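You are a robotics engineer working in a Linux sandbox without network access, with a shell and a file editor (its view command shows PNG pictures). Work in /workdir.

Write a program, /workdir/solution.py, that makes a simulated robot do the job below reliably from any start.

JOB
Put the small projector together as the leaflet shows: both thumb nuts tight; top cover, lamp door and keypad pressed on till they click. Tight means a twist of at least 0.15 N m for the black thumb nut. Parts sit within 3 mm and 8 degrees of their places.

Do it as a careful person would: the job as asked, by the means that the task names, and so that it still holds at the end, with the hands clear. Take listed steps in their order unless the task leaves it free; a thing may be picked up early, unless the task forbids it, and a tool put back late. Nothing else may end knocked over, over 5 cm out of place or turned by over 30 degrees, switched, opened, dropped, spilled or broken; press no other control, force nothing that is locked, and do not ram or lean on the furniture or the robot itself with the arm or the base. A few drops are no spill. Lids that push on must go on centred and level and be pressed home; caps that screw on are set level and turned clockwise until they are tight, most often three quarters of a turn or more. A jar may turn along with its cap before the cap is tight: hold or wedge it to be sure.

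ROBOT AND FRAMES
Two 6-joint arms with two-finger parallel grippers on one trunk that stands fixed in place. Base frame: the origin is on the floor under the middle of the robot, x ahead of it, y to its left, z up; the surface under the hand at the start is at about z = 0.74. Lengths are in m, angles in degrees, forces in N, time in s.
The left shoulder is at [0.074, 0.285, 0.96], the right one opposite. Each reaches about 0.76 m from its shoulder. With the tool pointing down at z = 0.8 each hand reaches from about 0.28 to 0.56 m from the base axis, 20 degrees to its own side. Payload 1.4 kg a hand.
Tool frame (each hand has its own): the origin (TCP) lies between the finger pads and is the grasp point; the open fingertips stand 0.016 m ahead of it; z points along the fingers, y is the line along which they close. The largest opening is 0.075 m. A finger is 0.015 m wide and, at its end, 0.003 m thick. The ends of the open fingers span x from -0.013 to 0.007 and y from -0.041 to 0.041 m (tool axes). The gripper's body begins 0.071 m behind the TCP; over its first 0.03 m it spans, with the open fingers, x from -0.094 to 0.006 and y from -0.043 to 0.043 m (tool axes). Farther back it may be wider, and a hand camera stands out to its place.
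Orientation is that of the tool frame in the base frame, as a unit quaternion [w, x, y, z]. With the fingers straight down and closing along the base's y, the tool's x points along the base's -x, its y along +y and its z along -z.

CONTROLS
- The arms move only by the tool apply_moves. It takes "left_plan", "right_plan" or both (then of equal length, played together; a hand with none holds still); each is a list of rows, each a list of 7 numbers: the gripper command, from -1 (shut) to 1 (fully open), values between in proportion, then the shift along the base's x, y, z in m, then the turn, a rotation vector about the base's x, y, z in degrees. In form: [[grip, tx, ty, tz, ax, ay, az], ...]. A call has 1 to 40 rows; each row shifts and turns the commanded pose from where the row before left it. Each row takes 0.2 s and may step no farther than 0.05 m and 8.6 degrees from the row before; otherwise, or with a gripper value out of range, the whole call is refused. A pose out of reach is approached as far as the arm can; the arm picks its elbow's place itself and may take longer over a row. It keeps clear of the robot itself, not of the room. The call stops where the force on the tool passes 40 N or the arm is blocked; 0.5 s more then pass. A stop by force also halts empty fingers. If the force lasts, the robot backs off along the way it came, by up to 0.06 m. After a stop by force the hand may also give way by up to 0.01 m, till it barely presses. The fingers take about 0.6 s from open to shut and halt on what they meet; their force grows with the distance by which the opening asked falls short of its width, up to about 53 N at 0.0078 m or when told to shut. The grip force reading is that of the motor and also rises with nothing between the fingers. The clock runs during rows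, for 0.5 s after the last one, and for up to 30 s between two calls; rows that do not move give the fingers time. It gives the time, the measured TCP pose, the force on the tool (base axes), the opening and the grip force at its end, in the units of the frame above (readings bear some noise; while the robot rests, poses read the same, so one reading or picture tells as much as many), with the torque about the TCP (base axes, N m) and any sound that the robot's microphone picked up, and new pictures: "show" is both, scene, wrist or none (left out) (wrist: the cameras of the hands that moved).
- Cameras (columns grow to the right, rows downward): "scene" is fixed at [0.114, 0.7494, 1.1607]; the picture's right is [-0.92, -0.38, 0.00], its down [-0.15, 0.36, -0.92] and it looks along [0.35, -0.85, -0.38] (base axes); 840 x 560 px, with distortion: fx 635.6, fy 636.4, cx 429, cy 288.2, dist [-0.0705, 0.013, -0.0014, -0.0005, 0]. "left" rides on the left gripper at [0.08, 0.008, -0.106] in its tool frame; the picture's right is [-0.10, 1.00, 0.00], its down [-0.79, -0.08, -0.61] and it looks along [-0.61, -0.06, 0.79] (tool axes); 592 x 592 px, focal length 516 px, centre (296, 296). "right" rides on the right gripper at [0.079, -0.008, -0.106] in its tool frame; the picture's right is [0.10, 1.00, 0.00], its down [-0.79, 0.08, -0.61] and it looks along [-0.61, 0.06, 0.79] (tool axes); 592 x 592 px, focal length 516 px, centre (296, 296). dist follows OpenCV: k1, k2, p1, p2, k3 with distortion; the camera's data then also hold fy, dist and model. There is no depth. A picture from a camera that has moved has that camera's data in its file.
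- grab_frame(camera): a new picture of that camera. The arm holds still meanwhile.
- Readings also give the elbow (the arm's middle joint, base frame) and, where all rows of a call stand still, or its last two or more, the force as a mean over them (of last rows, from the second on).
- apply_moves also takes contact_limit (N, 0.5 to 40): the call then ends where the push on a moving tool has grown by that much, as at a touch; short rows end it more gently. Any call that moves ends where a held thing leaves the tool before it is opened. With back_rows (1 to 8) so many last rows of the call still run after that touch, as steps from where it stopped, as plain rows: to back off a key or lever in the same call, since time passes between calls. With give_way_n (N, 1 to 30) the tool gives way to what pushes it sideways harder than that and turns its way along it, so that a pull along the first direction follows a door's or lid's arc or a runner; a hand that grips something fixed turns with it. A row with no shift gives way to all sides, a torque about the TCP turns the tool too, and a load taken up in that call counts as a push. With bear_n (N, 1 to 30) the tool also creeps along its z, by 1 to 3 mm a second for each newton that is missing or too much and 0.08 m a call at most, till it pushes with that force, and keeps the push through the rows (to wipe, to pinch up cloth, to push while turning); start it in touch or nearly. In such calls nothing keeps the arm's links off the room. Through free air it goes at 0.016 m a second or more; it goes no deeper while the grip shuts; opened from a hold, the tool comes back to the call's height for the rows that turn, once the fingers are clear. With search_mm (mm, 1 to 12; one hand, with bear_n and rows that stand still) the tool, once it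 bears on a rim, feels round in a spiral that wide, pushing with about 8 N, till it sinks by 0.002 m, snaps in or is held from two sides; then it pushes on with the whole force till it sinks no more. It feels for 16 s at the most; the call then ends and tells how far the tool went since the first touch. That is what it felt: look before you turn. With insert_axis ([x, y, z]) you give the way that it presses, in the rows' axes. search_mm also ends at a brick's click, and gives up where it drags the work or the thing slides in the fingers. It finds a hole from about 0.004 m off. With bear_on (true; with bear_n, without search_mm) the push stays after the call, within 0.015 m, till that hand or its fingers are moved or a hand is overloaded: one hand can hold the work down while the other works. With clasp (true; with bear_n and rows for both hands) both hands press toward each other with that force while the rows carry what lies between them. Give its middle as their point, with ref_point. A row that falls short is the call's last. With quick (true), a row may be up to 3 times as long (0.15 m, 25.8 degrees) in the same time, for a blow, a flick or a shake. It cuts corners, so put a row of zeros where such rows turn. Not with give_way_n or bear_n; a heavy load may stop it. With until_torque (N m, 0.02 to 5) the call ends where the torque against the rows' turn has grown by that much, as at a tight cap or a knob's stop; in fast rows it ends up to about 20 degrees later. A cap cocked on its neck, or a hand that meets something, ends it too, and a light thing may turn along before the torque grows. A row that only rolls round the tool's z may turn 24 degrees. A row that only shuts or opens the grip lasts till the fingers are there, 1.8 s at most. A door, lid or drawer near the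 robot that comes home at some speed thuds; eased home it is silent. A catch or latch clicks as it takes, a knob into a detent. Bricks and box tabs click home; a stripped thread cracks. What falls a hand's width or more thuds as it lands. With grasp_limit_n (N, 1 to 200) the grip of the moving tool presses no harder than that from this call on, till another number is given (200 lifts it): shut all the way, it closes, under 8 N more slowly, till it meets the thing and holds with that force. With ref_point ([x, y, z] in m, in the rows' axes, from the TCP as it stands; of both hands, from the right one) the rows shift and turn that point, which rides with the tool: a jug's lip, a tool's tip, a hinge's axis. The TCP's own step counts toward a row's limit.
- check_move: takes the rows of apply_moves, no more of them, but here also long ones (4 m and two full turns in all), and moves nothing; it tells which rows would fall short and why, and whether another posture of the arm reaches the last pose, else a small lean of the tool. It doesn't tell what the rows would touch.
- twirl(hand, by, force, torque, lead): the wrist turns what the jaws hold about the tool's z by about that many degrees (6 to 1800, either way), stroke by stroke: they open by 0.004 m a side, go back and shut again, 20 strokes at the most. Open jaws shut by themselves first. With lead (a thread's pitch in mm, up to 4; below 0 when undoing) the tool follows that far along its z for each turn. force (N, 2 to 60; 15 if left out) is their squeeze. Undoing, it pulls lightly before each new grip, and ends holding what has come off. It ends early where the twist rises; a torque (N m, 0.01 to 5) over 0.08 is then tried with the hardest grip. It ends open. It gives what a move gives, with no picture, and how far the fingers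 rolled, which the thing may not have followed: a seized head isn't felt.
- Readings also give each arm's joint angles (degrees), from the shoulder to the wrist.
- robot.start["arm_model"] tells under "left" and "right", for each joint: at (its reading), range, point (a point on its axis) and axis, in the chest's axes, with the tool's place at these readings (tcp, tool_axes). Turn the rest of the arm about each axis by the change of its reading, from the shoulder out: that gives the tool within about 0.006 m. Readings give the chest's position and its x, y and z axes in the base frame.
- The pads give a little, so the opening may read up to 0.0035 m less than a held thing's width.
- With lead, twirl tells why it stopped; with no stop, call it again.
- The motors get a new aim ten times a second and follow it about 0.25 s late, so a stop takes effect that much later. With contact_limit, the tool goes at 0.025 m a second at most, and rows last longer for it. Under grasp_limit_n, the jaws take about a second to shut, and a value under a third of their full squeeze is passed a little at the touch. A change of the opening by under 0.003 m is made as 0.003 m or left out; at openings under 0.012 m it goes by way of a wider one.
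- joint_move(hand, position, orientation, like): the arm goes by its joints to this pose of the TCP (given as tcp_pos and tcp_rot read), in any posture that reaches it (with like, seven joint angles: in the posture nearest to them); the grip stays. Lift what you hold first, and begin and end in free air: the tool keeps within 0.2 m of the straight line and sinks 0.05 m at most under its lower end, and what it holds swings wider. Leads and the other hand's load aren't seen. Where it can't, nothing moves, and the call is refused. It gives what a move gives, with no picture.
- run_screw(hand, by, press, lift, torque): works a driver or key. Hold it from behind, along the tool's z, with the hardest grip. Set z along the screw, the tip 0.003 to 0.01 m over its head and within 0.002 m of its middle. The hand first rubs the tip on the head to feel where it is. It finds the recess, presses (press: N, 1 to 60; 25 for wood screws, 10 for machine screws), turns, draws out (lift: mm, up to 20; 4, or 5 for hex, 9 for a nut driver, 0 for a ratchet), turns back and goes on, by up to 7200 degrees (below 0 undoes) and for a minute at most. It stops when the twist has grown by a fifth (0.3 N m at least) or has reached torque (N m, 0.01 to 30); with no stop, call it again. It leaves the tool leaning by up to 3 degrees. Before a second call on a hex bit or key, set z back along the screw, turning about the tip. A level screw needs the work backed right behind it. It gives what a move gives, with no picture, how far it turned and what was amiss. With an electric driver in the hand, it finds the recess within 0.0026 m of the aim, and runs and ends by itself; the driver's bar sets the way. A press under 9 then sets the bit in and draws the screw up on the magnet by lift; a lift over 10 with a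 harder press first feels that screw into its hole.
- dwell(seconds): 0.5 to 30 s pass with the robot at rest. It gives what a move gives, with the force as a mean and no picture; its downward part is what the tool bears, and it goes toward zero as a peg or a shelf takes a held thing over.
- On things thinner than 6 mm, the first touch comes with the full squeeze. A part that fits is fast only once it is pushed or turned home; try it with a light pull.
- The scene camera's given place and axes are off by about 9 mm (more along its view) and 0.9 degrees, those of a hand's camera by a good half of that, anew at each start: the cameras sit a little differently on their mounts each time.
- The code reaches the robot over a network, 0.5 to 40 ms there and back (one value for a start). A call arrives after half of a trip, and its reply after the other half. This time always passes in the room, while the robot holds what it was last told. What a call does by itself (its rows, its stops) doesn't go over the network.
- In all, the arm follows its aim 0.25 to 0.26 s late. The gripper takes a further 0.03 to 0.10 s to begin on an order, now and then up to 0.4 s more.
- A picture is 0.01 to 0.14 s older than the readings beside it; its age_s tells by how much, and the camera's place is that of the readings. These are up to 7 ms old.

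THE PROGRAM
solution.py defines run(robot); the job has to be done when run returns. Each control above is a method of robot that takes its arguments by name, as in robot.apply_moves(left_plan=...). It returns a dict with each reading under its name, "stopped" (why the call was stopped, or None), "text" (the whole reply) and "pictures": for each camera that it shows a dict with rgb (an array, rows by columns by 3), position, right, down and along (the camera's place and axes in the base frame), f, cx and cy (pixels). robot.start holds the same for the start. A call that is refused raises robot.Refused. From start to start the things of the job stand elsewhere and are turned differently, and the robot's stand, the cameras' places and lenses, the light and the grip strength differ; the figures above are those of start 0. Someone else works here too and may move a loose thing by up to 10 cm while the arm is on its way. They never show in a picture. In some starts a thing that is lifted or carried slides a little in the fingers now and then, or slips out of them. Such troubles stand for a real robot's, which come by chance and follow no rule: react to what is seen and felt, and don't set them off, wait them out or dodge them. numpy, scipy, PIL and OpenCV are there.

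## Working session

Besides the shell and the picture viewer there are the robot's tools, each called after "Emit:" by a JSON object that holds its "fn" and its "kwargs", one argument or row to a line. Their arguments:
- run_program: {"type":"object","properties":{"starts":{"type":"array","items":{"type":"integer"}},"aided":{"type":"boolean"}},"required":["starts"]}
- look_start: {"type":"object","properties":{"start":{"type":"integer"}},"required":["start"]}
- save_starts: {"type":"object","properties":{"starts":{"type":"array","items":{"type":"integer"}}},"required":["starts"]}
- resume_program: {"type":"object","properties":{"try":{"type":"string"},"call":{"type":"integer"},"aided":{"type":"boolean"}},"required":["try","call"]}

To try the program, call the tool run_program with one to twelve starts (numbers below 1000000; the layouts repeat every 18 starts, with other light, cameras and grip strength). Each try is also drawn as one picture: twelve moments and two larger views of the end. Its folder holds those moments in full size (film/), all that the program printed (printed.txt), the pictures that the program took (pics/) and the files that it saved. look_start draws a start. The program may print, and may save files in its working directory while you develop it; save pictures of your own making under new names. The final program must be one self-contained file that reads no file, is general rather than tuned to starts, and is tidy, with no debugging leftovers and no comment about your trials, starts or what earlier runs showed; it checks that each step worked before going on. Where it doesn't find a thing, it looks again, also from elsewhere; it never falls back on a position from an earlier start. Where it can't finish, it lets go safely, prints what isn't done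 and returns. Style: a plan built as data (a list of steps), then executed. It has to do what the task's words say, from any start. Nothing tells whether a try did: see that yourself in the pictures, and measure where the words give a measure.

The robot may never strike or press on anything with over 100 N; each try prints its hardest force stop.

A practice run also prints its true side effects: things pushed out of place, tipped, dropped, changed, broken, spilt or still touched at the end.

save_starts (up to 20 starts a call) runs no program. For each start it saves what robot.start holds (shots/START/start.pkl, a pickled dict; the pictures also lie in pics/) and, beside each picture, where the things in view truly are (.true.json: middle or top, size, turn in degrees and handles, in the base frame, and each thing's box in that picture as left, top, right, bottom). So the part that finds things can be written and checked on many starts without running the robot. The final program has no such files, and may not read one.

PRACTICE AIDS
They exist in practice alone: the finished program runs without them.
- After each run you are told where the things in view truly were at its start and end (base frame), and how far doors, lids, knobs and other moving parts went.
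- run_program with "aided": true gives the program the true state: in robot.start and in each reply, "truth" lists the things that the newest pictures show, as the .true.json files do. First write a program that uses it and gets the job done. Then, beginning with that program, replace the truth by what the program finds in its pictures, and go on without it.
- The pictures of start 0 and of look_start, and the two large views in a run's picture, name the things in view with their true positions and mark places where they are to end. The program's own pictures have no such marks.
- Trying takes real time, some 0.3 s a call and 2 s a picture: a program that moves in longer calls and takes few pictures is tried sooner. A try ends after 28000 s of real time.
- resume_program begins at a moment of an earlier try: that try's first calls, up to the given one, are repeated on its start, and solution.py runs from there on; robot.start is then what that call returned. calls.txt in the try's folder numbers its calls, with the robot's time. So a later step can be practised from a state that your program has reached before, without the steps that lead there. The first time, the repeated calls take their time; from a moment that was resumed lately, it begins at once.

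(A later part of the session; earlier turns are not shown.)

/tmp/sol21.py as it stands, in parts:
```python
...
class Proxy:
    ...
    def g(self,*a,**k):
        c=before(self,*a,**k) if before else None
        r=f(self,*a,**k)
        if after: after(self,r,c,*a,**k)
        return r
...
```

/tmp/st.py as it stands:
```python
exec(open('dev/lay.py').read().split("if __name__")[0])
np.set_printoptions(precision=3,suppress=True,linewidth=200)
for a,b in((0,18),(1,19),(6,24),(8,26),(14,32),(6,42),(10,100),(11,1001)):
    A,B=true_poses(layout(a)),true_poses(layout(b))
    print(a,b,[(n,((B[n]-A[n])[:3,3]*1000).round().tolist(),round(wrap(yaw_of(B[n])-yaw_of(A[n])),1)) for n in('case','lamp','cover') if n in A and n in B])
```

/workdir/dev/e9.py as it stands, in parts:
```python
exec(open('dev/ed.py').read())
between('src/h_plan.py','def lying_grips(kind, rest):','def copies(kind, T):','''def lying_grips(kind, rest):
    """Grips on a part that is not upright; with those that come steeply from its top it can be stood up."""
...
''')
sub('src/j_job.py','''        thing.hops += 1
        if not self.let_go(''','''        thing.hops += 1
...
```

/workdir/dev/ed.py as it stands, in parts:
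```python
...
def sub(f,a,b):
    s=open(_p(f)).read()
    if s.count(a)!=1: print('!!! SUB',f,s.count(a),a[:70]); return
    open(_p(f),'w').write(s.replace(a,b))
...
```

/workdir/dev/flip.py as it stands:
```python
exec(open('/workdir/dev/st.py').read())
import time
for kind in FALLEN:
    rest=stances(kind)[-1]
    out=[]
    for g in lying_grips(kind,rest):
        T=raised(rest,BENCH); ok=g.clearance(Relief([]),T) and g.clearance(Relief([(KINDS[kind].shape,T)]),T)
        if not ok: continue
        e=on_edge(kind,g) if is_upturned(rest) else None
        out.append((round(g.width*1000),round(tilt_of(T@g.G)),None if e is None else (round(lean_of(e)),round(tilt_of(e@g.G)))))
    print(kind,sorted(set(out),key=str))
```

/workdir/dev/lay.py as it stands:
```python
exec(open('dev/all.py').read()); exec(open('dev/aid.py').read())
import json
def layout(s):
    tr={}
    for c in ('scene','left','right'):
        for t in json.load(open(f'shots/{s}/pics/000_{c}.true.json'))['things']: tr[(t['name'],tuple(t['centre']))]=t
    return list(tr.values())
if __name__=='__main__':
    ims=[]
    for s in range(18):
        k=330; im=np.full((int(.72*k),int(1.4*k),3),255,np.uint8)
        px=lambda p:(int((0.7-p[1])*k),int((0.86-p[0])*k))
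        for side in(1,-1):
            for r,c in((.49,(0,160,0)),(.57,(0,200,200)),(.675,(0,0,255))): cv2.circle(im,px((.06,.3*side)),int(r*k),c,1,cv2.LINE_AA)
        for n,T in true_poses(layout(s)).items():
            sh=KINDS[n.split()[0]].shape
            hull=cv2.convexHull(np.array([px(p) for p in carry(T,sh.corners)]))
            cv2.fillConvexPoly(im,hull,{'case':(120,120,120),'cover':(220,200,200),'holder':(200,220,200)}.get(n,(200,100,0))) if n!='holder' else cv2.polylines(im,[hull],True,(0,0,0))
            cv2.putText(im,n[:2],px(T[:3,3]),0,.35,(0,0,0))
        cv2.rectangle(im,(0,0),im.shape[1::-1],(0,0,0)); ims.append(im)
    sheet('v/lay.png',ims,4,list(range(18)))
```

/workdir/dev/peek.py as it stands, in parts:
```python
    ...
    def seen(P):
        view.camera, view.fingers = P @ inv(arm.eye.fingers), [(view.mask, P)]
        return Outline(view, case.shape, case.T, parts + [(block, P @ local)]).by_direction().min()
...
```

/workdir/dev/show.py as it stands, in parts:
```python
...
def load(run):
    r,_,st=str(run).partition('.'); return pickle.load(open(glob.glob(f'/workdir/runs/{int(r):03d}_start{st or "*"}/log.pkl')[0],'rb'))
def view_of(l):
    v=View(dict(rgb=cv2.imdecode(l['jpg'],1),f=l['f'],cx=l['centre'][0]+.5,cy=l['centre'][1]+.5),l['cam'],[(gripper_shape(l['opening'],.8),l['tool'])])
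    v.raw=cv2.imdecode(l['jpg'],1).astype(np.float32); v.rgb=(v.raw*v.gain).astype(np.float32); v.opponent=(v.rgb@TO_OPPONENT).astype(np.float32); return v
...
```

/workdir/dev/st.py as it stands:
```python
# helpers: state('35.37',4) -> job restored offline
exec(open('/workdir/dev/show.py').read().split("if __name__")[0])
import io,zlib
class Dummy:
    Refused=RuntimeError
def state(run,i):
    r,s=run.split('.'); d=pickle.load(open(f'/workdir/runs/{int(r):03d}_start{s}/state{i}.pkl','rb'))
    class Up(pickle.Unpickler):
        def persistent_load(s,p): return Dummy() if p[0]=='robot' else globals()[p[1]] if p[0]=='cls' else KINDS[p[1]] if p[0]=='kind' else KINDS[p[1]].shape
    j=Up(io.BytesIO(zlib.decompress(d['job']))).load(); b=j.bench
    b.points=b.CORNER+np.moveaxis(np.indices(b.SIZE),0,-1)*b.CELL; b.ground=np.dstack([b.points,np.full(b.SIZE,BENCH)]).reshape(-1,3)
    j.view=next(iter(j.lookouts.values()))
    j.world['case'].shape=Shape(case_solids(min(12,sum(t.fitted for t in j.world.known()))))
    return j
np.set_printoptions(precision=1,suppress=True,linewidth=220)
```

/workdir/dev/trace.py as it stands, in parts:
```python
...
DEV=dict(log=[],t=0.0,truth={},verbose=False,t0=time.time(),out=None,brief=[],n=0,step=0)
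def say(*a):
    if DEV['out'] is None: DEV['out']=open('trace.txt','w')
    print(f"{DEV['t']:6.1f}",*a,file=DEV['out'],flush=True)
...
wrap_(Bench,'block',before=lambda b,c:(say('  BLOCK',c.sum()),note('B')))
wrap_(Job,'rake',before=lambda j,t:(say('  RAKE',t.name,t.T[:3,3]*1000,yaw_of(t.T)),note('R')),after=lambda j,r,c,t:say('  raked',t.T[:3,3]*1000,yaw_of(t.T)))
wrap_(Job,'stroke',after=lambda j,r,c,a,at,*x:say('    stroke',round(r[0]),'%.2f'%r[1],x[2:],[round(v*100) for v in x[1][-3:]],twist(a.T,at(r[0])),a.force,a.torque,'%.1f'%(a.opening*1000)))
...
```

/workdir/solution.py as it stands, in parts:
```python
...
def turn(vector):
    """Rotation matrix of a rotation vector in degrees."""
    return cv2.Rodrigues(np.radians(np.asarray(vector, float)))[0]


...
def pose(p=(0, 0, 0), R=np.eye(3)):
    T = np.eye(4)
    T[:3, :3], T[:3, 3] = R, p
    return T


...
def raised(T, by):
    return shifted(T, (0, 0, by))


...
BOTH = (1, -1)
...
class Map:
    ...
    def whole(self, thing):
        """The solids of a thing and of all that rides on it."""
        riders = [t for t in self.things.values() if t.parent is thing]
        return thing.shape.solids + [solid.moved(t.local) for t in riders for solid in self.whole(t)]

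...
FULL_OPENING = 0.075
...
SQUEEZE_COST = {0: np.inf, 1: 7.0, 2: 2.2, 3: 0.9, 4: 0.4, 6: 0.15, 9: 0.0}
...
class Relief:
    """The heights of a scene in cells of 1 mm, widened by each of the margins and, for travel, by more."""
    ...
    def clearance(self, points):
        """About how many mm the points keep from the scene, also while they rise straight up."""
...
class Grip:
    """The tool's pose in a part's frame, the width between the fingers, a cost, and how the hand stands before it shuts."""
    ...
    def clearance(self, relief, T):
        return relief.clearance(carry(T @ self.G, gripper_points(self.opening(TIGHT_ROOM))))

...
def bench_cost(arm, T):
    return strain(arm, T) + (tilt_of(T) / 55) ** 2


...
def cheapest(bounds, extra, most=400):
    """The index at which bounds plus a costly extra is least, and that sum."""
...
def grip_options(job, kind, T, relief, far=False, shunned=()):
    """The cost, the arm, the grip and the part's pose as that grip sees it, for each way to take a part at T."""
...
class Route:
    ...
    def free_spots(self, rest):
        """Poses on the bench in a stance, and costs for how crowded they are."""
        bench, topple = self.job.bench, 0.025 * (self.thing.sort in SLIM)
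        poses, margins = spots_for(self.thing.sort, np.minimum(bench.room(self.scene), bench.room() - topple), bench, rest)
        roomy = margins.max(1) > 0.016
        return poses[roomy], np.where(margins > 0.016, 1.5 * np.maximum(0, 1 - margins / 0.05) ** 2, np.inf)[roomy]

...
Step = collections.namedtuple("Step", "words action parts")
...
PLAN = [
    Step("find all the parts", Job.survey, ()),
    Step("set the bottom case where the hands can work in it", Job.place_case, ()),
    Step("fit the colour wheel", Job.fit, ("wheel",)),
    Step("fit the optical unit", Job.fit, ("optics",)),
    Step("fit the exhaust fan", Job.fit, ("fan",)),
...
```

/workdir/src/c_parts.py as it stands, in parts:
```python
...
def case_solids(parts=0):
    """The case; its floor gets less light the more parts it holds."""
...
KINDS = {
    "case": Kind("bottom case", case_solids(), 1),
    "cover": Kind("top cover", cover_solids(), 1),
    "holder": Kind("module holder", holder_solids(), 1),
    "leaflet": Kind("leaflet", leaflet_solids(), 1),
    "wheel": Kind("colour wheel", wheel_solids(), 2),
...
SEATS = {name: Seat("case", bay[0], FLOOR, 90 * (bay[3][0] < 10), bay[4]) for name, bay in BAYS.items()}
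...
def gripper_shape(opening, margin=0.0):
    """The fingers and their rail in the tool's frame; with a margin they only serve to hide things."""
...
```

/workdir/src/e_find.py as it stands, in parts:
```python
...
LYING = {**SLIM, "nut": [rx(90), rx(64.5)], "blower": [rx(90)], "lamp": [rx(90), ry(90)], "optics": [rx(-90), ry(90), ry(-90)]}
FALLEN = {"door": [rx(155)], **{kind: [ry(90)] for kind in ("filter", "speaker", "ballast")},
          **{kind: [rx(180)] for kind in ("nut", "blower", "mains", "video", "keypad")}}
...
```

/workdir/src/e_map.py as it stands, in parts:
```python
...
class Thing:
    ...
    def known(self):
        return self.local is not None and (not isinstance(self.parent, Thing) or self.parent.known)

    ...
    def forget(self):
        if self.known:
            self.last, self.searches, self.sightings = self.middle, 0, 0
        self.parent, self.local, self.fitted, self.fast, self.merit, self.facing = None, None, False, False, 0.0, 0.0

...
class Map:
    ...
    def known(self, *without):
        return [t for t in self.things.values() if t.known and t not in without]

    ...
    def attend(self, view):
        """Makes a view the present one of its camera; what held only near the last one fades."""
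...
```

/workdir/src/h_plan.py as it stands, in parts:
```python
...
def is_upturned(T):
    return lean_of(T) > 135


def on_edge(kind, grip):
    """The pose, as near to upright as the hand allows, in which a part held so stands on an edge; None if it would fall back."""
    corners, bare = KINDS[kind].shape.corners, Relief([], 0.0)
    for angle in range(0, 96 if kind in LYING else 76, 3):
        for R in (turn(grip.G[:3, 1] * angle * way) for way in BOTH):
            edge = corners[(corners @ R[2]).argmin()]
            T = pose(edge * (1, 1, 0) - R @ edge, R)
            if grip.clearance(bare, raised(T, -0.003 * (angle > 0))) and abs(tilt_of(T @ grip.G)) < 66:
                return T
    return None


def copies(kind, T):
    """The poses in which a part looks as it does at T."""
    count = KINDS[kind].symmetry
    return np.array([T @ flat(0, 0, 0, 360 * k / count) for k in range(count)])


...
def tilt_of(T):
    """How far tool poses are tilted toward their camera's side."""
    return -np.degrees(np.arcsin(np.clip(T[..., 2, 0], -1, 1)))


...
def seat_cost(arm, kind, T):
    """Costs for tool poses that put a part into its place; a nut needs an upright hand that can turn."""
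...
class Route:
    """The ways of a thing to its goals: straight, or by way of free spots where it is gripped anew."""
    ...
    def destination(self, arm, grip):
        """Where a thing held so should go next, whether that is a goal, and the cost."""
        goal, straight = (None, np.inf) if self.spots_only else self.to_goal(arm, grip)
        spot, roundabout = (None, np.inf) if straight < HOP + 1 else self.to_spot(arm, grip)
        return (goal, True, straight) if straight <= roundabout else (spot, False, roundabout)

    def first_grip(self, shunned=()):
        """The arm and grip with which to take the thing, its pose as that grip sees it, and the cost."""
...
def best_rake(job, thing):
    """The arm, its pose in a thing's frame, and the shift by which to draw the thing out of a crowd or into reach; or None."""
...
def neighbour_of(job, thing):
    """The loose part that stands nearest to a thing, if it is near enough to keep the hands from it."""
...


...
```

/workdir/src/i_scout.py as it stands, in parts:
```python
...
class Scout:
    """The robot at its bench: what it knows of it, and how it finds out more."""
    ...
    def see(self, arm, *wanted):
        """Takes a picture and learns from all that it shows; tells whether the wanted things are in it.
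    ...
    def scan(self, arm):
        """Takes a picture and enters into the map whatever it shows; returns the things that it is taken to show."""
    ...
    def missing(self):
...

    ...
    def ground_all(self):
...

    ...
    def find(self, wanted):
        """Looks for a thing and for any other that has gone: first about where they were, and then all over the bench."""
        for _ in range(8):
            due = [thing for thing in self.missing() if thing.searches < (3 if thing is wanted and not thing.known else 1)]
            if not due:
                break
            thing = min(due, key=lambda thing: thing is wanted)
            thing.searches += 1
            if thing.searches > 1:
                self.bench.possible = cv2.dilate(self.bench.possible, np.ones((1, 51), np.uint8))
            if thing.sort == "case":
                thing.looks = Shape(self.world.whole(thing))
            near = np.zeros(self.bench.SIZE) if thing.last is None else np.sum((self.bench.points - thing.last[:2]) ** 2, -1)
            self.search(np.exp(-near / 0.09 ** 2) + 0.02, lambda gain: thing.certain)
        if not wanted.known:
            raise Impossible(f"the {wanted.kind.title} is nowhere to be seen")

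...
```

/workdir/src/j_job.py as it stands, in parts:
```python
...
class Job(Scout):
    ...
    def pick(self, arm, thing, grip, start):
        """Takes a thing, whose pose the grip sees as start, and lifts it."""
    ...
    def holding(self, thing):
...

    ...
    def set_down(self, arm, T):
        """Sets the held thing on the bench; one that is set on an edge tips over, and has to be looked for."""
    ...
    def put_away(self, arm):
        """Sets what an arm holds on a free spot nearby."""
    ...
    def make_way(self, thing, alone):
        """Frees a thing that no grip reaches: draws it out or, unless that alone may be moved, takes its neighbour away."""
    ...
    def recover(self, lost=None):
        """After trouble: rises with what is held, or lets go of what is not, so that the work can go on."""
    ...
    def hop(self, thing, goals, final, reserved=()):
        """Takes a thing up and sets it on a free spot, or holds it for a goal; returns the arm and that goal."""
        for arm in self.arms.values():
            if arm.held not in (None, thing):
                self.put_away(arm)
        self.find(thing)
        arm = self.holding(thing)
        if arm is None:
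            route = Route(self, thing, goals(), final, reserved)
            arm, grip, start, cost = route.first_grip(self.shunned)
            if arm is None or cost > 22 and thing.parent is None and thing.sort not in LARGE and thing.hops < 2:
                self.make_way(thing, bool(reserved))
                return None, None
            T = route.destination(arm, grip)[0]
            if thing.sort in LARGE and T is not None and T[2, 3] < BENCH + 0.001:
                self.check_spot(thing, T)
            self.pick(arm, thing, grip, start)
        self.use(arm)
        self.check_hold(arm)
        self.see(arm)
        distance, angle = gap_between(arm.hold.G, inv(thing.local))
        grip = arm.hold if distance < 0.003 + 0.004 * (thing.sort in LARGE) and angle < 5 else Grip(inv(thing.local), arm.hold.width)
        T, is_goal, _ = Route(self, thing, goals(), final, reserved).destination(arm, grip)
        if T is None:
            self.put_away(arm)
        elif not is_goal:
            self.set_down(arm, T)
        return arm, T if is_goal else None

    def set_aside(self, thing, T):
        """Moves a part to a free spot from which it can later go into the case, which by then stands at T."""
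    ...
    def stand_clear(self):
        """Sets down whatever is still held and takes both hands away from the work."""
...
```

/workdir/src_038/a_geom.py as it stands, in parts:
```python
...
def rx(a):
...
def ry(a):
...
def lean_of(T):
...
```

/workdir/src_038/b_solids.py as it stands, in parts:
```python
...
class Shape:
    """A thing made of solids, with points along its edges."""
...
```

```bash
cd /workdir && python - <<'EOF'
exec(open('dev/ed.py').read())
sub('src/e_find.py','''FALLEN = {"door": [rx(155)], **{kind: [ry(90)] for kind in ("filter", "speaker", "ballast")},''','''FALLEN = {"door": [rx(155)], "filter": [ry(90)], "speaker": [ry(90)],''')
sub('src/h_plan.py','''range(0, 96 if kind in LYING else 76, 3)''','''range(0, 96 if KINDS[kind].size[0] < 0.05 else 76, 3)''')
sub('dev/trace.py',"before=lambda j,t:(say('  RAKE'","before=lambda j,t,*a:(say('  RAKE'")
sub('dev/trace.py',"after=lambda j,r,c,t:say('  raked'","after=lambda j,r,c,t,*a:say('  raked'")
EOF
python dev/flip.py | grep keypad; cat mkr.sh; cat dev/trace.py; ls dev/res* ; cat dev/res*.py | head -40
```

```text
keypad [(31, -20, None), (31, 0, None), (31, 20, None), (31, 44, (93, -43)), (31, 50, (87, -43)), (49, -20, None), (49, 0, None), (49, 20, None), (49, 44, None), (49, 50, (90, -40))]
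#!/bin/sh
# mkr.sh run start state files... : build with an embedded state; prints the call to resume from
cd /workdir; R=runs/$(printf %03d $1)_start$2; S=$R/state$3.pkl; shift; shift; shift
python - $S $R <<'P'
import sys,base64,zlib,pickle
b=open(sys.argv[1],'rb').read(); t=pickle.loads(b)['t']
open('/tmp/blob.py','w').write(f"\nimport base64,zlib\nBLOB=zlib.decompress(base64.b64decode({base64.b64encode(zlib.compress(b))!r}))\n")
L=[l.split() for l in open(sys.argv[2]+'/calls.txt')]; print(sys.argv[2],'t',t,[l for l in L if abs(float(l[1])-t)<0.7])
P
./mk.sh /tmp/blob.py "$@"

# ======== development instrumentation
import pickle,time,traceback,os,io,zlib,sys
np.set_printoptions(precision=1,suppress=True,linewidth=200)
DEV=dict(log=[],t=0.0,truth={},verbose=False,t0=time.time(),out=None,brief=[],n=0,step=0)
def say(*a):
    if DEV['out'] is None: DEV['out']=open('trace.txt','w')
    print(f"{DEV['t']:6.1f}",*a,file=DEV['out'],flush=True)
def extra(o): return {k:v for k,v in o.items() if not k.startswith('stopped in') and not any(k.startswith(p) for p in('left_','right_','chest','truth','pictures','text','time_s')) and 'allow a turn' not in k and 'so far' not in k and v}
class Proxy:
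    def __init__(s,r): s._r=r; s.start=r.start; s.Refused=r.Refused
    def __getattr__(s,n):
        f=getattr(s._r,n)
        def call(**k):
            o=f(**k); DEV['t']=o.get('time_s',DEV['t']); DEV['n']+=1
            if n=='grab_frame': DEV['truth']=o.get('truth')
            elif extra(o): say('      !',n,{a:b for a,b in k.items() if 'plan' not in a},extra(o))
            return o
        return call
def wrap_(cls,name,before=None,after=None):
    f=getattr(cls,name)
    def g(self,*a,**k):
        c=before(self,*a,**k) if before else None
        r=f(self,*a,**k)
        if after: after(self,r,c,*a,**k)
        return r
    setattr(cls,name,g)
_obs=Map.observe
def observe_(self,view,thing,wanted):
    T=thing.T; P=self.P[thing.slot,thing.slot].copy(); f=_obs(self,view,thing,wanted); d=twist(f.T,T); slack=1 if np.trace(f.doubt)>25 else None
    if f.count>=25 and (DEV['verbose'] or not thing.fitted or thing.sort in('nut','cover')): view.__dict__.setdefault('notes',[]).append(f"{thing.name}{'' if slack is None else '~'} {f.share:.2f}/{f.worst:.2f}/{f.count}"+(f" s{f.surprise:.0f}" if f.surprise>8 else '')+(f" d{length(d[:3]):.1f},{length(d[3:]):.1f}")+('' if f.good else ' REJ'))
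    return f
Map.observe=observe_
def snap(job,arm,view):
    DEV['log'].append(dict(t=DEV['t'],hand=arm.hand,jpg=cv2.imencode('.jpg',np.clip(view.raw,0,255).astype(np.uint8),[1,94])[1],f=view.f,centre=view.centre,cam=view.camera,tool=arm.T,read=view.read,opening=arm.opening,things={t.name:t.T for t in job.world.known()},truth=DEV['truth'],held=arm.held and arm.held.name,parts=sum(t.fitted for t in job.world.known())))
def after_see(job,r,c,arm,*w):
    snap(job,arm,job.view); say(f"    see#{len(DEV['log'])-1}",' | '.join(getattr(job.view,'notes',[])))
wrap_(Scout,'see',after=after_see)
def after_scan(job,r,c,arm):
    snap(job,arm,job.view); say(f"    scan#{len(DEV['log'])-1}",arm.hand,' '.join(f'{t.name}:{t.merit:.1f}' for t in r),'| missing',len(job.missing()))
wrap_(Scout,'scan',after=after_scan)
def note(x): DEV['brief'].append(x)
wrap_(Scout,'find',before=lambda j,t:j.missing() and (say('  FIND',t.name,[m.name for m in j.missing()]),note('F')))
wrap_(Scout,'chart',after=lambda j,r,c,v:(say('  CHART',[t.name for t in j.missing()],{t.name:(*(t.T[:3,3]*1000).round().astype(int).tolist(),round(yaw_of(t.T)),round(lean_of(t.T))) for t in j.world.known()}),note(f'{len(v)}v')))
wrap_(Arm,'settle',before=lambda a,*x,**k:DEV['t'],after=lambda a,r,c,T,*x,**k:say('    settled',a.miss(T),'%.0fs'%(DEV['t']-c)))
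wrap_(Arm,'descend',after=lambda a,r,c,T,*x,**k:say('    descended',a.miss(T)))
wrap_(Arm,'push',after=lambda a,r,c,T:say('    pushed',a.clicked,twist(a.T,T)))
wrap_(Arm,'set_grip',after=lambda a,r,c,o,**k:o==0 and say('    closed %.1f'%(a.opening*1000),a.reply[a.hand+'_grasp_force']))
wrap_(Job,'pick',before=lambda j,a,t,g,s:say('  PICK',t.name,a.hand,'at',s[:2,3]*1000,'tilt %.0f w %.0f'%(tilt_of(s@g.G),g.width*1000),'' if g.approach is g else 'SKEW %.0f'%(g.approach.width*1000)))
wrap_(Job,'set_down',before=lambda j,a,T:(say('  SET',a.held.name,T[:2,3]*1000,round(yaw_of(T)),'lean %.0f'%lean_of(T)),note('h')))
wrap_(Job,'insert',before=lambda j,a,S:say('  INSERT',a.held.name,a.hand,'tilt %.0f'%tilt_of(S@inv(a.held.local))))
wrap_(Job,'feel_in',after=lambda j,r,c,a,goal,*e:(say('    felt',r,twist(a.T,goal(0)),a.reply[a.hand+'_contact_force'],'z %.1f'%(a.read[2,3]*1000)),r or note('x')))
def before_seated(j,t):
    L=inv(j.world[SEATS[t.name].host].T)@t.T; S=min(copies(t.sort,SEATS[t.name].S),key=lambda S:gap_between(L,S)[1]); return twist(L,S),t.parent
def after_seated(j,r,c,t):
    if r or c[1] is not None: say('    seated' if r else '    NOT SEATED',c[0]); r or note('N')
wrap_(Job,'check_seat',before=before_seated,after=after_seated)
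wrap_(Scout,'rummage',after=lambda j,r,c,t:t.known and (say('    RUMMAGED',t.name,'%.2f'%t.merit,t.T[:3,3]*1000,'lean %.0f'%lean_of(t.T)),note('U')))
def after_play(a,r,c,path,*x,**k): DEV.setdefault('moves',[]).append(dict(t=DEV['t'],side=a.side,before=c,aim=a.aim,read=a.read,F=a.reply[a.hand+'_contact_force'],M=a.reply[a.hand+'_wrist_torque'],why=r,held=a.held and a.held.name,opening=a.opening))
wrap_(Arm,'play',before=lambda a,*x,**k:(a.aim,a.read),after=after_play)
wrap_(Map,'touches',before=lambda w,t,h,S,x:say('    touches',twist(t.T,h.T@S)))
wrap_(Thing,'forget',before=lambda t:t.known and DEV['step'] and (say('  FORGET',t.name),note('g')))
wrap_(Job,'feel_rim',after=lambda j,r,c,*a:say('    rim %.1f'%(r*1000)))
wrap_(Bench,'block',before=lambda b,c:(say('  BLOCK',c.sum()),note('B')))
wrap_(Job,'rake',before=lambda j,t,*a:(say('  RAKE',t.name,t.T[:3,3]*1000,yaw_of(t.T)),note('R')),after=lambda j,r,c,t,*a:say('  raked',t.T[:3,3]*1000,yaw_of(t.T)))
wrap_(Job,'stroke',after=lambda j,r,c,a,at,*x:say('    stroke',round(r[0]),'%.2f'%r[1],x[2:],[round(v*100) for v in x[1][-3:]],twist(a.T,at(r[0])),a.force,a.torque,'%.1f'%(a.opening*1000)))
def before_recover(j,*a):
    say('  RECOVER',a and a[0] and a[0].name); note('T')
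wrap_(Job,'recover',before=before_recover)
_ti=Trouble.__init__
def ti_(s,*a): _ti(s,*a); say('  TROUBLE',*a)
Trouble.__init__=ti_
SHARED={**{id(k):('kind',n) for n,k in KINDS.items()},**{id(k.shape):('shape',n) for n,k in KINDS.items()}}
class Pk(pickle.Pickler):
    def persistent_id(s,o):
        if isinstance(o,Proxy): return ('robot',0)
        if isinstance(o,type) and globals().get(o.__name__) is o and o is not Rotation: return ('cls',o.__name__)
        return SHARED.get(id(o))
def dump(job,i):
    j=copy.copy(job); j.view=None; j.lookouts={a:l.view for a,l in job.lookouts.items()}; j.bench=copy.copy(job.bench); j.bench.points=j.bench.ground=None
    c=job.world['case']; sh,c.shape=c.shape,None; b=io.BytesIO(); Pk(b).dump(j); c.shape=sh
    pickle.dump(dict(step=i,t=DEV['t'],job=zlib.compress(b.getvalue())),open(f'state{i}.pkl','wb'))
def restore(robot,blob):
    d=pickle.loads(blob)
    class Up(pickle.Unpickler):
        def persistent_load(s,p): return robot if p[0]=='robot' else globals()[p[1]] if p[0]=='cls' else KINDS[p[1]] if p[0]=='kind' else KINDS[p[1]].shape
    j=Up(io.BytesIO(zlib.decompress(d['job']))).load(); b=j.bench; DEV['t']=d['t']
    b.points=b.CORNER+np.moveaxis(np.indices(b.SIZE),0,-1)*b.CELL; b.ground=np.dstack([b.points,np.full(b.SIZE,BENCH)]).reshape(-1,3)
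    j.lookouts={a:Lookouts(a,v,b.places) for a,v in j.lookouts.items()}
    j.world['case'].shape=Shape(case_solids(min(12,sum(t.fitted for t in j.world.known()))))
    return j,d['step']
def save_logs():
    pickle.dump(DEV['log'],open('log.pkl','wb')); pickle.dump(DEV.get('moves'),open('moves.pkl','wb'))
_carry=carry_out
def carry_out(job,step):
    i=PLAN.index(step) if step in PLAN else 99
    if i>DEV.get('stop',99) and i<99: return 'stopped for the test'
    say('STEP',i,step.words,'call',DEV['n']); DEV['step']=i; note(f' {i}:')
    if 0<i<99: dump(job,i)
    return _carry(job,step)
_run=run
def run(robot):
    global Job
    robot=Proxy(robot)
    try:
        if 'BLOB' in globals():
            job,first=restore(robot,BLOB)
            if 'patch' in globals(): patch(job)
            for step in PLAN[first:]:
                why=carry_out(job,step)
                if why: print('FAILED',step.words,why); break
            carry_out(job,LAST_STEP)
        else: _run(robot)
    except Exception: traceback.print_exc(file=sys.stdout); say(traceback.format_exc())
    finally:
        save_logs(); import re; print(re.sub(r' \d+:(?= |$)','',''.join(DEV['brief'])),'| step',DEV['step'],'real %.0f cpu %.0f'%(time.time()-DEV['t0'],time.process_time()))ls: cannot access 'dev/res*': No such file or directory
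cat: 'dev/res*.py': No such file or directory
```

```bash
cd /workdir && cat > dev/fal.py <<'EOF'
exec(open('/workdir/dev/st.py').read())
import time
def replay(run,step,pic,name):
    j=state(run,step); l=load(run)[pic]; w=j.world
    for t in w.things.values():
        t.fallen=False; t.shape=t.looks=KINDS[t.sort].shape if t.sort!='case' else t.shape
    w['case'].shape=Shape(case_solids(min(12,sum(t.fitted for t in w.known()))))
    for n,T in l['things'].items():
        if w[n].parent is None and n!=name: w[n].local=T
    arm=j.arms[l['hand']]; t=w[name]; t.forget(); t.fallen=True; t.searches=1
    def look():
        v=view_of(l); v.eye,v.read,v.mask=arm.eye,l['read'],gripper_shape(l['opening'],.8); w.attend(v); return v
    arm.look=look; t0=time.time()
    to=Scout.try_out; seen=[]
    def tr(s,m,T,o):
        r=to(s,m,T,o)
        if r.sort==t.sort and r.merit: seen.append((round(lean_of(r.T)),round(r.merit,2)))
        return r
    Scout.try_out=tr; j.scan(arm); Scout.try_out=to; j.ground_all()
    print(run,pic,name,sorted(set(seen),key=lambda x:-x[1]),t.known and (t.middle*1000,round(lean_of(t.T))),'%.1fs'%(time.time()-t0),flush=True)
    if t.known and '-r' in sys.argv:
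        t0=time.time(); case=w['case']; r=Route(j,t,copies(t.sort,case.T@SEATS[name].in_case),lambda a,P:seat_cost(a,t.sort,P)); a,g,s,c=r.first_grip()
        if a is None: print('   no grip',best_rake(j,t) is not None,neighbour_of(j,t) and neighbour_of(j,t).name,'%.1fs'%(time.time()-t0))
        else:
            T,isgoal,c2=r.destination(a,g); print('   ',a.hand,'tilt %.0f w %.0f cost %.1f'%(tilt_of(s@g.G),g.width*1000,c),isgoal,T[:3,3]*1000,'lean %.0f tilt %.0f'%(lean_of(T),tilt_of(T@g.G)),'%.1fs'%(time.time()-t0))
    return j
for a in [('38.4',14,180,'nut 1'),('38.4',14,181,'nut 1'),('38.5',14,346,'nut 1'),('38.5',1,15,'mains'),('38.5',1,16,'mains'),('38.11',6,66,'blower'),('38.3',13,203,'video'),('38.2',10,162,'speaker'),('38.8',10,121,'speaker'),('38.3',9,98,'filter'),('38.8',2,30,'wheel'),
          ('38.12',16,189,'nut 2'),('38.12',6,128,'blower'),('38.12',8,145,'mains'),('38.12',13,175,'video'),('38.4',10,101,'speaker')]:
    try: replay(*a)
    except Exception as e: import traceback; traceback.print_exc(limit=3); print(a)
EOF
python dev/fal.py -r 2>&1 | tail -60
```

```text
38.4 180 nut 1 [(180, np.float64(1.37)), (60, np.float64(1.31)), (2, np.float64(1.09)), (2, np.float64(1.08))] (array([484.8, 232.6, 749. ]), 180) 1.4s
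    left tilt 50 w 23 cost 14.1 False [404.2  76.2 752.4] lean 93 tilt -37 1.2s
38.4 181 nut 1 [(180, np.float64(1.41)), (180, np.float64(1.4)), (180, np.float64(1.36)), (180, np.float64(1.35))] (array([485. , 233.2, 749. ]), 180) 0.7s
    left tilt 50 w 23 cost 14.1 False [404.2  76.2 752.4] lean 93 tilt -37 1.2s
38.5 346 nut 1 [(179, np.float64(1.45)), (179, np.float64(1.44)), (180, np.float64(1.42)), (60, np.float64(1.35)), (3, np.float64(1.16)), (3, np.float64(1.15)), (84, np.float64(1.1))] (array([ 473.4, -213.2,  749. ]), 180) 1.7s
    right tilt 50 w 23 cost 15.7 False [ 428.2 -451.8  752.4] lean 93 tilt -37 1.2s
38.5 15 mains [(178, np.float64(2.14))] (array([ 463.4, -413.3,  751.3]), 180) 0.7s
    right tilt 56 w 50 cost 20.7 False [ 383.7 -124.6  778.6] lean 75 tilt -49 0.5s
38.5 16 mains [(179, np.float64(2.28))] (array([ 463.6, -413. ,  751.3]), 180) 0.8s
    right tilt 56 w 50 cost 20.5 False [ 383.7 -124.6  778.6] lean 75 tilt -49 0.5s
38.11 66 blower [(178, np.float64(2.38)), (178, np.float64(2.17))] (array([ 529.6, -391.1,  748.5]), 180) 1.3s
    right tilt 44 w 46 cost 16.2 False [ 544.  -255.6  763.8] lean 93 tilt -43 1.1s
38.3 203 video [(180, np.float64(1.29)), (178, np.float64(1.27))] (array([522.7, 110.4, 748. ]), 180) 1.2s
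    left tilt 56 w 44 cost 16.5 False [390.8  61.6 794.8] lean 66 tilt -58 0.6s
38.2 162 speaker [(89, np.float64(1.47)), (3, np.float64(1.46)), (3, np.float64(1.45))] (array([615.8, -89.4, 758. ]), 90) 1.1s
   no grip True None 1.4s
38.8 121 speaker [] False 1.4s
38.3 98 filter [(89, np.float64(2.28))] (array([ 405.4, -222.5,  765. ]), 90) 1.7s
    left tilt 50 w 10 cost 5.3 False [400.  48. 740.] lean 0 tilt -40 0.7s
38.8 30 wheel [] False 1.3s
38.12 189 nut 2 [(1, np.float64(1.71)), (174, np.float64(1.25)), (63, np.float64(1.21))] (array([404. , 162.9, 749. ]), 0) 1.5s
    left tilt 0 w 22 cost 0.0 True [354.3  44.9 779.6] lean 0 tilt -0 0.0s
38.12 128 blower [(1, np.float64(2.47)), (1, np.float64(2.46)), (1, np.float64(1.8)), (1, np.float64(1.74)), (178, np.float64(1.52)), (176, np.float64(1.36))] (array([ 480.6, -208.4,  748.5]), 0) 1.4s
    right tilt 0 w 46 cost 0.4 True [429.5 -71.3 747.8] lean 0 tilt 0 0.0s
38.12 145 mains [(1, np.float64(1.89))] (array([ 499.5, -290.1,  751.3]), 0) 0.8s
    right tilt 0 w 26 cost 0.0 True [379.6  -0.5 747.9] lean 0 tilt -0 0.0s
38.12 175 video [(0, np.float64(1.97)), (179, np.float64(1.24))] (array([426.9, 429.9, 748. ]), 0) 0.6s
    left tilt -0 w 23 cost 0.1 True [379.6   0.3 778. ] lean 0 tilt -0 0.0s
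38.4 101 speaker [(2, np.float64(1.3))] (array([ 405.6, -176.9,  755. ]), 0) 1.3s
    right tilt 18 w 36 cost 4.2 True [419.8 -21.5 748.4] lean 0 tilt 18 0.2s
```

```bash
cd /workdir && python - <<'EOF'
exec(open('dev/ed.py').read())
sub('src/j_job.py','self.make_way(thing, bool(reserved))','self.make_way(thing, bool(reserved or arm))')
sub('src/i_scout.py','''            if thing.sort == "case":
                thing.looks = Shape(self.world.whole(thing))
''','''            if thing.sort == "case":
                thing.looks = Shape(self.world.whole(thing))
            if thing.fallen and thing.searches == 1:
                self.scan(self.working)
''')
EOF
cat > dev/flipit.py <<'EOF'

# ======== practice only: turns parts over on purpose, then has the program right them
def upset(job,name):
    thing=job.world[name]; job.find(thing)
    for arm in job.arms.values():
        if arm.held is not None: job.put_away(arm)
    if is_upturned(thing.T) or thing.hops>=5: return True
    r=Route(job,thing,thing.T[None],bench_cost); corners,bare=thing.shape.corners,Relief([],0.0); options=[]
    for cost,arm,grip,start in grip_options(job,thing.sort,thing.T,r.relief)+([] if lean_of(thing.T)>45 else grip_options(job,thing.sort,thing.T,r.relief,True)):
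        if grip.approach is not grip or abs(grip.G[2,1])>.1: continue
        for angle,way in itertools.product((180,155,135,125,115,108,102,96,90),BOTH):
            R=turn(grip.G[:3,1]*angle*way); e=corners[(corners@R[2]).argmin()]; m=R@thing.kind.middle; T=pose((-m[0],-m[1],-R[2]@e),R)
            if grip.clearance(bare,raised(T,-.001)) and abs(tilt_of(T@grip.G))<64 and (T@grip.G)[2,2]<0: options.append((cost-angle/2.5,arm,grip,start,T)); break
    for _,arm,grip,start,T in sorted(options,key=lambda o:o[0])[:12]:
        poses,crowd=r.free_spots(T); wide=Grip(grip.G,FULL_OPENING)
        i,c=cheapest(bench_cost(arm,poses@grip.G)+3*crowd,lambda *i:SQUEEZE_COST[wide.clearance(r.relief,poses[i])],200)
        if i:
            job.pick(arm,thing,grip,start); job.see(arm); thing.fallen=True; job.set_down(arm,poses[i]); return False
    say('cannot upset',name); return True
def right(job,name):
    thing=job.world[name]; job.find(thing); say('  NOW',name,'lean %.0f'%lean_of(thing.T),[(t['name'],t.get('tilt')) for t in DEV['truth'] or [] if thing.kind.title.split()[-1] in t['name']])
    if lean_of(thing.T)<10 and not job.holding(thing): return True
    thing.hops=min(thing.hops,2); job.set_aside(thing,job.world['case'].T); return False
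ATTEMPTS=9
PLAN[2:]=[Step(f'{f.__name__} {n}',f,(n,)) for n in ('mains','blower','video','nut 1','keypad','door') for f in (upset,right)]
_carry3=carry_out
def carry_out(job,step):
    why=_carry3(job,step)
    if why and step in PLAN[2:]:
        print('FAILED',step.words,why); say('FAILED',step.words,why)
        try: job.recover(); job.stand_clear()
        except Exception as e: say('cleanup',e)
        for t in job.missing(): t.searches=9
        return None
    return why
EOF
./mk.sh dev/trace.py dev/flipit.py && python -c "import ast;ast.parse(open('/workdir/solution.py').read())"
```

```text
(no output)
```

Emit:
{"fn": "run_program", "kwargs": {
  "starts": [2,4,10,12],
  "aided": true
}}

```text
start 2: the program ran to its end; ended at 1185 s after 829 calls; force stops 0; side effects: none; picture: runs/039_start2/film.png
truly, at the start (base frame, m): projector bottom case middle [0.545, -0.1, 0.764], turned -90.0 degrees; optical unit middle [0.699, -0.087, 0.761], turned 41.0 degrees; colour wheel cassette middle [0.447, -0.358, 0.771], turned 3.0 degrees; lamp cartridge middle [0.401, -0.574, 0.764], turned -111.0 degrees; exhaust fan middle [0.407, -0.226, 0.765], turned 28.0 degrees; lamp blower middle [0.603, -0.474, 0.748], turned 122.0 degrees; ballast card middle [0.732, -0.295, 0.758], turned -15.0 degrees; mains board middle [0.567, -0.352, 0.752], turned 7.0 degrees; small loudspeaker middle [0.534, -0.232, 0.755], turned 1.0 degrees; pleated filter middle [0.443, -0.274, 0.769], turned 3.0 degrees; video board middle [0.508, 0.1, 0.748], turned -109.0 degrees; board spacer middle [0.409, -0.078, 0.752], turned -41.0 degrees; board spacer middle [0.529, -0.284, 0.752], turned 72.0 degrees; black thumb nut middle [0.406, -0.03, 0.749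], turned -151.0 degrees; black thumb nut middle [0.416, 0.272, 0.749], turned -77.0 degrees; projector top cover middle [0.685, 0.142, 0.761], turned -81.0 degrees
truly, at the end (base frame, m): 
FAILED upset door the lamp door is not where it was
The projector is put together.
 0:13v 1:hhhh 2:hTgF 3:hTgF 4:hTgFhTgF 5:hTgFhhTTgFTgFTgFTgFhTgF 6:hTgF 7:hTgF 8:hTgFhTgFgTF 9:TgFTgFhhTgFhh 10:hBThhTgFhTgFhTgFhTgF 12:hTgFTgFTgFTgFTgFTgFTgFTgFT | step 99 real 982 cpu 129

start 4: the program ran to its end; ended at 770 s after 500 calls; force stops 0; side effects: mini board is still touched; picture: runs/039_start4/film.png
truly, at the start (base frame, m): projector bottom case middle [0.561, -0.085, 0.764], turned 90.0 degrees; optical unit middle [0.416, -0.179, 0.761], turned -124.0 degrees; colour wheel cassette middle [0.425, -0.355, 0.771], turned 0.0 degrees; lamp cartridge middle [0.585, -0.321, 0.764], turned -121.0 degrees; exhaust fan middle [0.541, -0.485, 0.765], turned 80.0 degrees; lamp blower middle [0.68, -0.294, 0.748], turned 91.0 degrees; ballast card middle [0.487, -0.517, 0.758], turned 102.0 degrees; mains board middle [0.746, -0.39, 0.752], turned 10.0 degrees; small loudspeaker middle [0.363, -0.307, 0.755], turned 93.0 degrees; pleated filter middle [0.425, -0.271, 0.769], turned 0.0 degrees; video board middle [0.51, 0.119, 0.748], turned 73.0 degrees; board spacer middle [0.715, -0.141, 0.752], turned -147.0 degrees; board spacer middle [0.424, -0.082, 0.752], turned -9.0 degrees; black thumb nut middle [0.534, 0.225, 0.749], turned -50.0 degrees; black thumb nut middle [0.377, 0.13, 0.749], turned 120.0 degrees; projector top cover middle [0.652, 0.228, 0.761], turned -93.0 degrees
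truly, at the end (base frame, m): projector bottom case middle [0.486, -0.104, 0.764], turned 103.0 degrees; optical unit middle [0.531, -0.411, 0.761], turned -90.0 degrees; colour wheel cassette middle [0.425, -0.355, 0.771], turned 0.0 degrees; lamp cartridge middle [0.584, -0.321, 0.764], turned -121.0 degrees; exhaust fan middle [0.514, -0.477, 0.747], turned 86.0 degrees; lamp blower middle [0.433, 0.044, 0.748], turned -150.0 degrees; ballast card middle [0.465, -0.522, 0.746], turned 102.0 degrees; mains board middle [0.64, -0.508, 0.752], turned 34.0 degrees; small loudspeaker middle [0.363, -0.307, 0.755], turned 93.0 degrees; pleated filter middle [0.425, -0.271, 0.769], turned 0.0 degrees; video board middle [0.594, -0.195, 0.862], turned 117.0 degrees; board spacer middle [0.718, -0.139, 0.752], turned -145.0 degrees; board spacer middle [0.529, -0.268, 0.752], turned 133.0 degrees; black thumb nut middle [0.534, 0.225, 0.749], turned -50.0 degrees; black thumb nut middle [0.377, 0.13, 0.749], turned 120.0 degrees; projector top cover middle [0.652, 0.228, 0.761], turned -93.0 degrees
FAILED right mains the mains board is not where it was
FAILED right video there is no room for the video board
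FAILED upset nut 1 there is no room for the video board
FAILED upset keypad there is no room for the video board
FAILED upset door there is no room for the video board
The projector is put together.
Could not take the hands clear: there is no room for the video board.
 0:12v 1:hhh 2:hTgF 3:RTgFRRTgFRTgFRRgFgRRRT 4:hTgFhTgF 5:hTgFh 6:hTgF 7:RRRRRTgFRgTFhBTTT 8:TTTTTTTTT 10:TTTTTTTTT 12:TTTTTTTTT 99:TTTTTTTT | step 99 real 643 cpu 80

start 10: the program ran to its end; ended at 878 s after 571 calls; force stops 0; side effects: none; picture: runs/039_start10/film.png
truly, at the start (base frame, m): projector bottom case middle [0.445, -0.05, 0.764], turned -90.0 degrees; optical unit middle [0.444, -0.214, 0.761], turned -88.0 degrees; colour wheel cassette middle [0.331, -0.294, 0.771], turned 0.0 degrees; lamp cartridge middle [0.568, -0.22, 0.764], turned 42.0 degrees; exhaust fan middle [0.305, -0.457, 0.765], turned -8.0 degrees; lamp blower middle [0.318, -0.109, 0.748], turned -55.0 degrees; ballast card middle [0.474, -0.324, 0.758], turned 32.0 degrees; mains board middle [0.414, -0.52, 0.752], turned 99.0 degrees; small loudspeaker middle [0.563, -0.328, 0.755], turned -65.0 degrees; pleated filter middle [0.33, -0.21, 0.769], turned 0.0 degrees; video board middle [0.579, -0.006, 0.748], turned 85.0 degrees; board spacer middle [0.387, 0.088, 0.752], turned 98.0 degrees; board spacer middle [0.369, 0.167, 0.752], turned -121.0 degrees; black thumb nut middle [0.323, 0.031, 0.749], turned 172.0 degrees; black thumb nut middle [0.347, 0.307, 0.749], turned 65.0 degrees; projector top cover middle [0.542, 0.188, 0.761], turned 85.0 degrees
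truly, at the end (base frame, m): projector bottom case middle [0.386, -0.074, 0.764], turned 1.0 degrees; optical unit middle [0.444, -0.214, 0.761], turned -88.0 degrees; colour wheel cassette middle [0.331, -0.294, 0.771], turned 0.0 degrees; lamp cartridge middle [0.568, -0.22, 0.764], turned 42.0 degrees; exhaust fan middle [0.304, -0.456, 0.765], turned -8.0 degrees; lamp blower middle [0.519, 0.464, 0.748], turned -164.0 degrees; ballast card middle [0.475, -0.324, 0.758], turned 33.0 degrees; mains board middle [0.419, -0.593, 0.752], turned -59.0 degrees; small loudspeaker middle [0.563, -0.328, 0.755], turned -65.0 degrees; pleated filter middle [0.33, -0.21, 0.769], turned 0.0 degrees; video board middle [0.407, -0.419, 0.748], turned 69.0 degrees; board spacer middle [0.387, 0.088, 0.752], turned 98.0 degrees; board spacer middle [0.369, 0.167, 0.752], turned -121.0 degrees; black thumb nut middle [0.323, 0.031, 0.749], turned 172.0 degrees; black thumb nut middle [0.295, -0.522, 0.751], turned 1.0 degrees; projector top cover middle [0.542, 0.188, 0.761], turned 85.0 degrees
FAILED upset door the lamp door is not where it was
The projector is put together.
 0:16v 1:hh 2:hTgF 3:hhTgF 4:hTgFh 5:hTgFh 6:hTgF 7:hTgF 8:hTgF 10:hTgFhTgFhTgFhTgFhTgF 12:hTgFhTgFTgFTgFTgFTgFTgFTgFT | step 99 real 713 cpu 88

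start 12: the program ran to its end; ended at 1269 s after 862 calls; force stops 0; side effects: none; picture: runs/039_start12/film.png
truly, at the start (base frame, m): projector bottom case middle [0.522, -0.073, 0.764], turned 0.0 degrees; optical unit middle [0.48, -0.29, 0.761], turned -63.0 degrees; colour wheel cassette middle [0.359, -0.352, 0.771], turned -2.0 degrees; lamp cartridge middle [0.35, -0.202, 0.764], turned -5.0 degrees; exhaust fan middle [0.647, -0.315, 0.765], turned -43.0 degrees; lamp blower middle [0.496, -0.456, 0.748], turned -163.0 degrees; ballast card middle [0.484, -0.369, 0.758], turned -14.0 degrees; mains board middle [0.641, -0.222, 0.752], turned -109.0 degrees; small loudspeaker middle [0.377, -0.536, 0.755], turned 7.0 degrees; pleated filter middle [0.362, -0.268, 0.769], turned -2.0 degrees; video board middle [0.43, 0.088, 0.748], turned -58.0 degrees; board spacer middle [0.561, -0.183, 0.752], turned 31.0 degrees; board spacer middle [0.354, -0.079, 0.752], turned 124.0 degrees; black thumb nut middle [0.336, 0.036, 0.749], turned 159.0 degrees; black thumb nut middle [0.321, 0.115, 0.749], turned 10.0 degrees; projector top cover middle [0.593, 0.174, 0.761], turned 83.0 degrees
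truly, at the end (base frame, m): projector bottom case middle [0.427, 0.011, 0.764], turned 121.0 degrees; optical unit middle [0.48, -0.29, 0.761], turned -63.0 degrees; colour wheel cassette middle [0.359, -0.352, 0.771], turned -2.0 degrees; lamp cartridge middle [0.35, -0.202, 0.764], turned -5.0 degrees; exhaust fan middle [0.647, -0.315, 0.765], turned -43.0 degrees; lamp blower middle [0.469, -0.536, 0.748], turned 167.0 degrees; ballast card middle [0.484, -0.369, 0.758], turned -14.0 degrees; mains board middle [0.5, -0.593, 0.752], turned 122.0 degrees; small loudspeaker middle [0.376, -0.535, 0.755], turned 8.0 degrees; pleated filter middle [0.362, -0.268, 0.769], turned -2.0 degrees; video board middle [0.348, 0.416, 0.748], turned -89.0 degrees; board spacer middle [0.561, -0.183, 0.752], turned 31.0 degrees; board spacer middle [0.354, -0.079, 0.752], turned 124.0 degrees; black thumb nut middle [0.539, 0.372, 0.749], turned -117.0 degrees; black thumb nut middle [0.351, -0.611, 0.749], turned -21.0 degrees; projector top cover middle [0.593, 0.174, 0.761], turned 83.0 degrees
FAILED upset mains the mains board is nowhere to be seen
FAILED right mains the mains board is nowhere to be seen
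FAILED upset keypad there is no room for the keypad
FAILED upset door the lamp door is not where it was
The projector is put together.
 0:14v 1:hhh 2:hTgFT 3:FT 4:FhTgFhTgF 5:FFhTgFFhF 6:FhTgF 7:FFhTgF 8:FhTgFhTgF 9:FFhTgFh 10:hBTTTTTTTTT 11:hTgF 12:hTgFhTgFTgFTgFTgFTgFTgFTgFT | step 99 real 986 cpu 119
```

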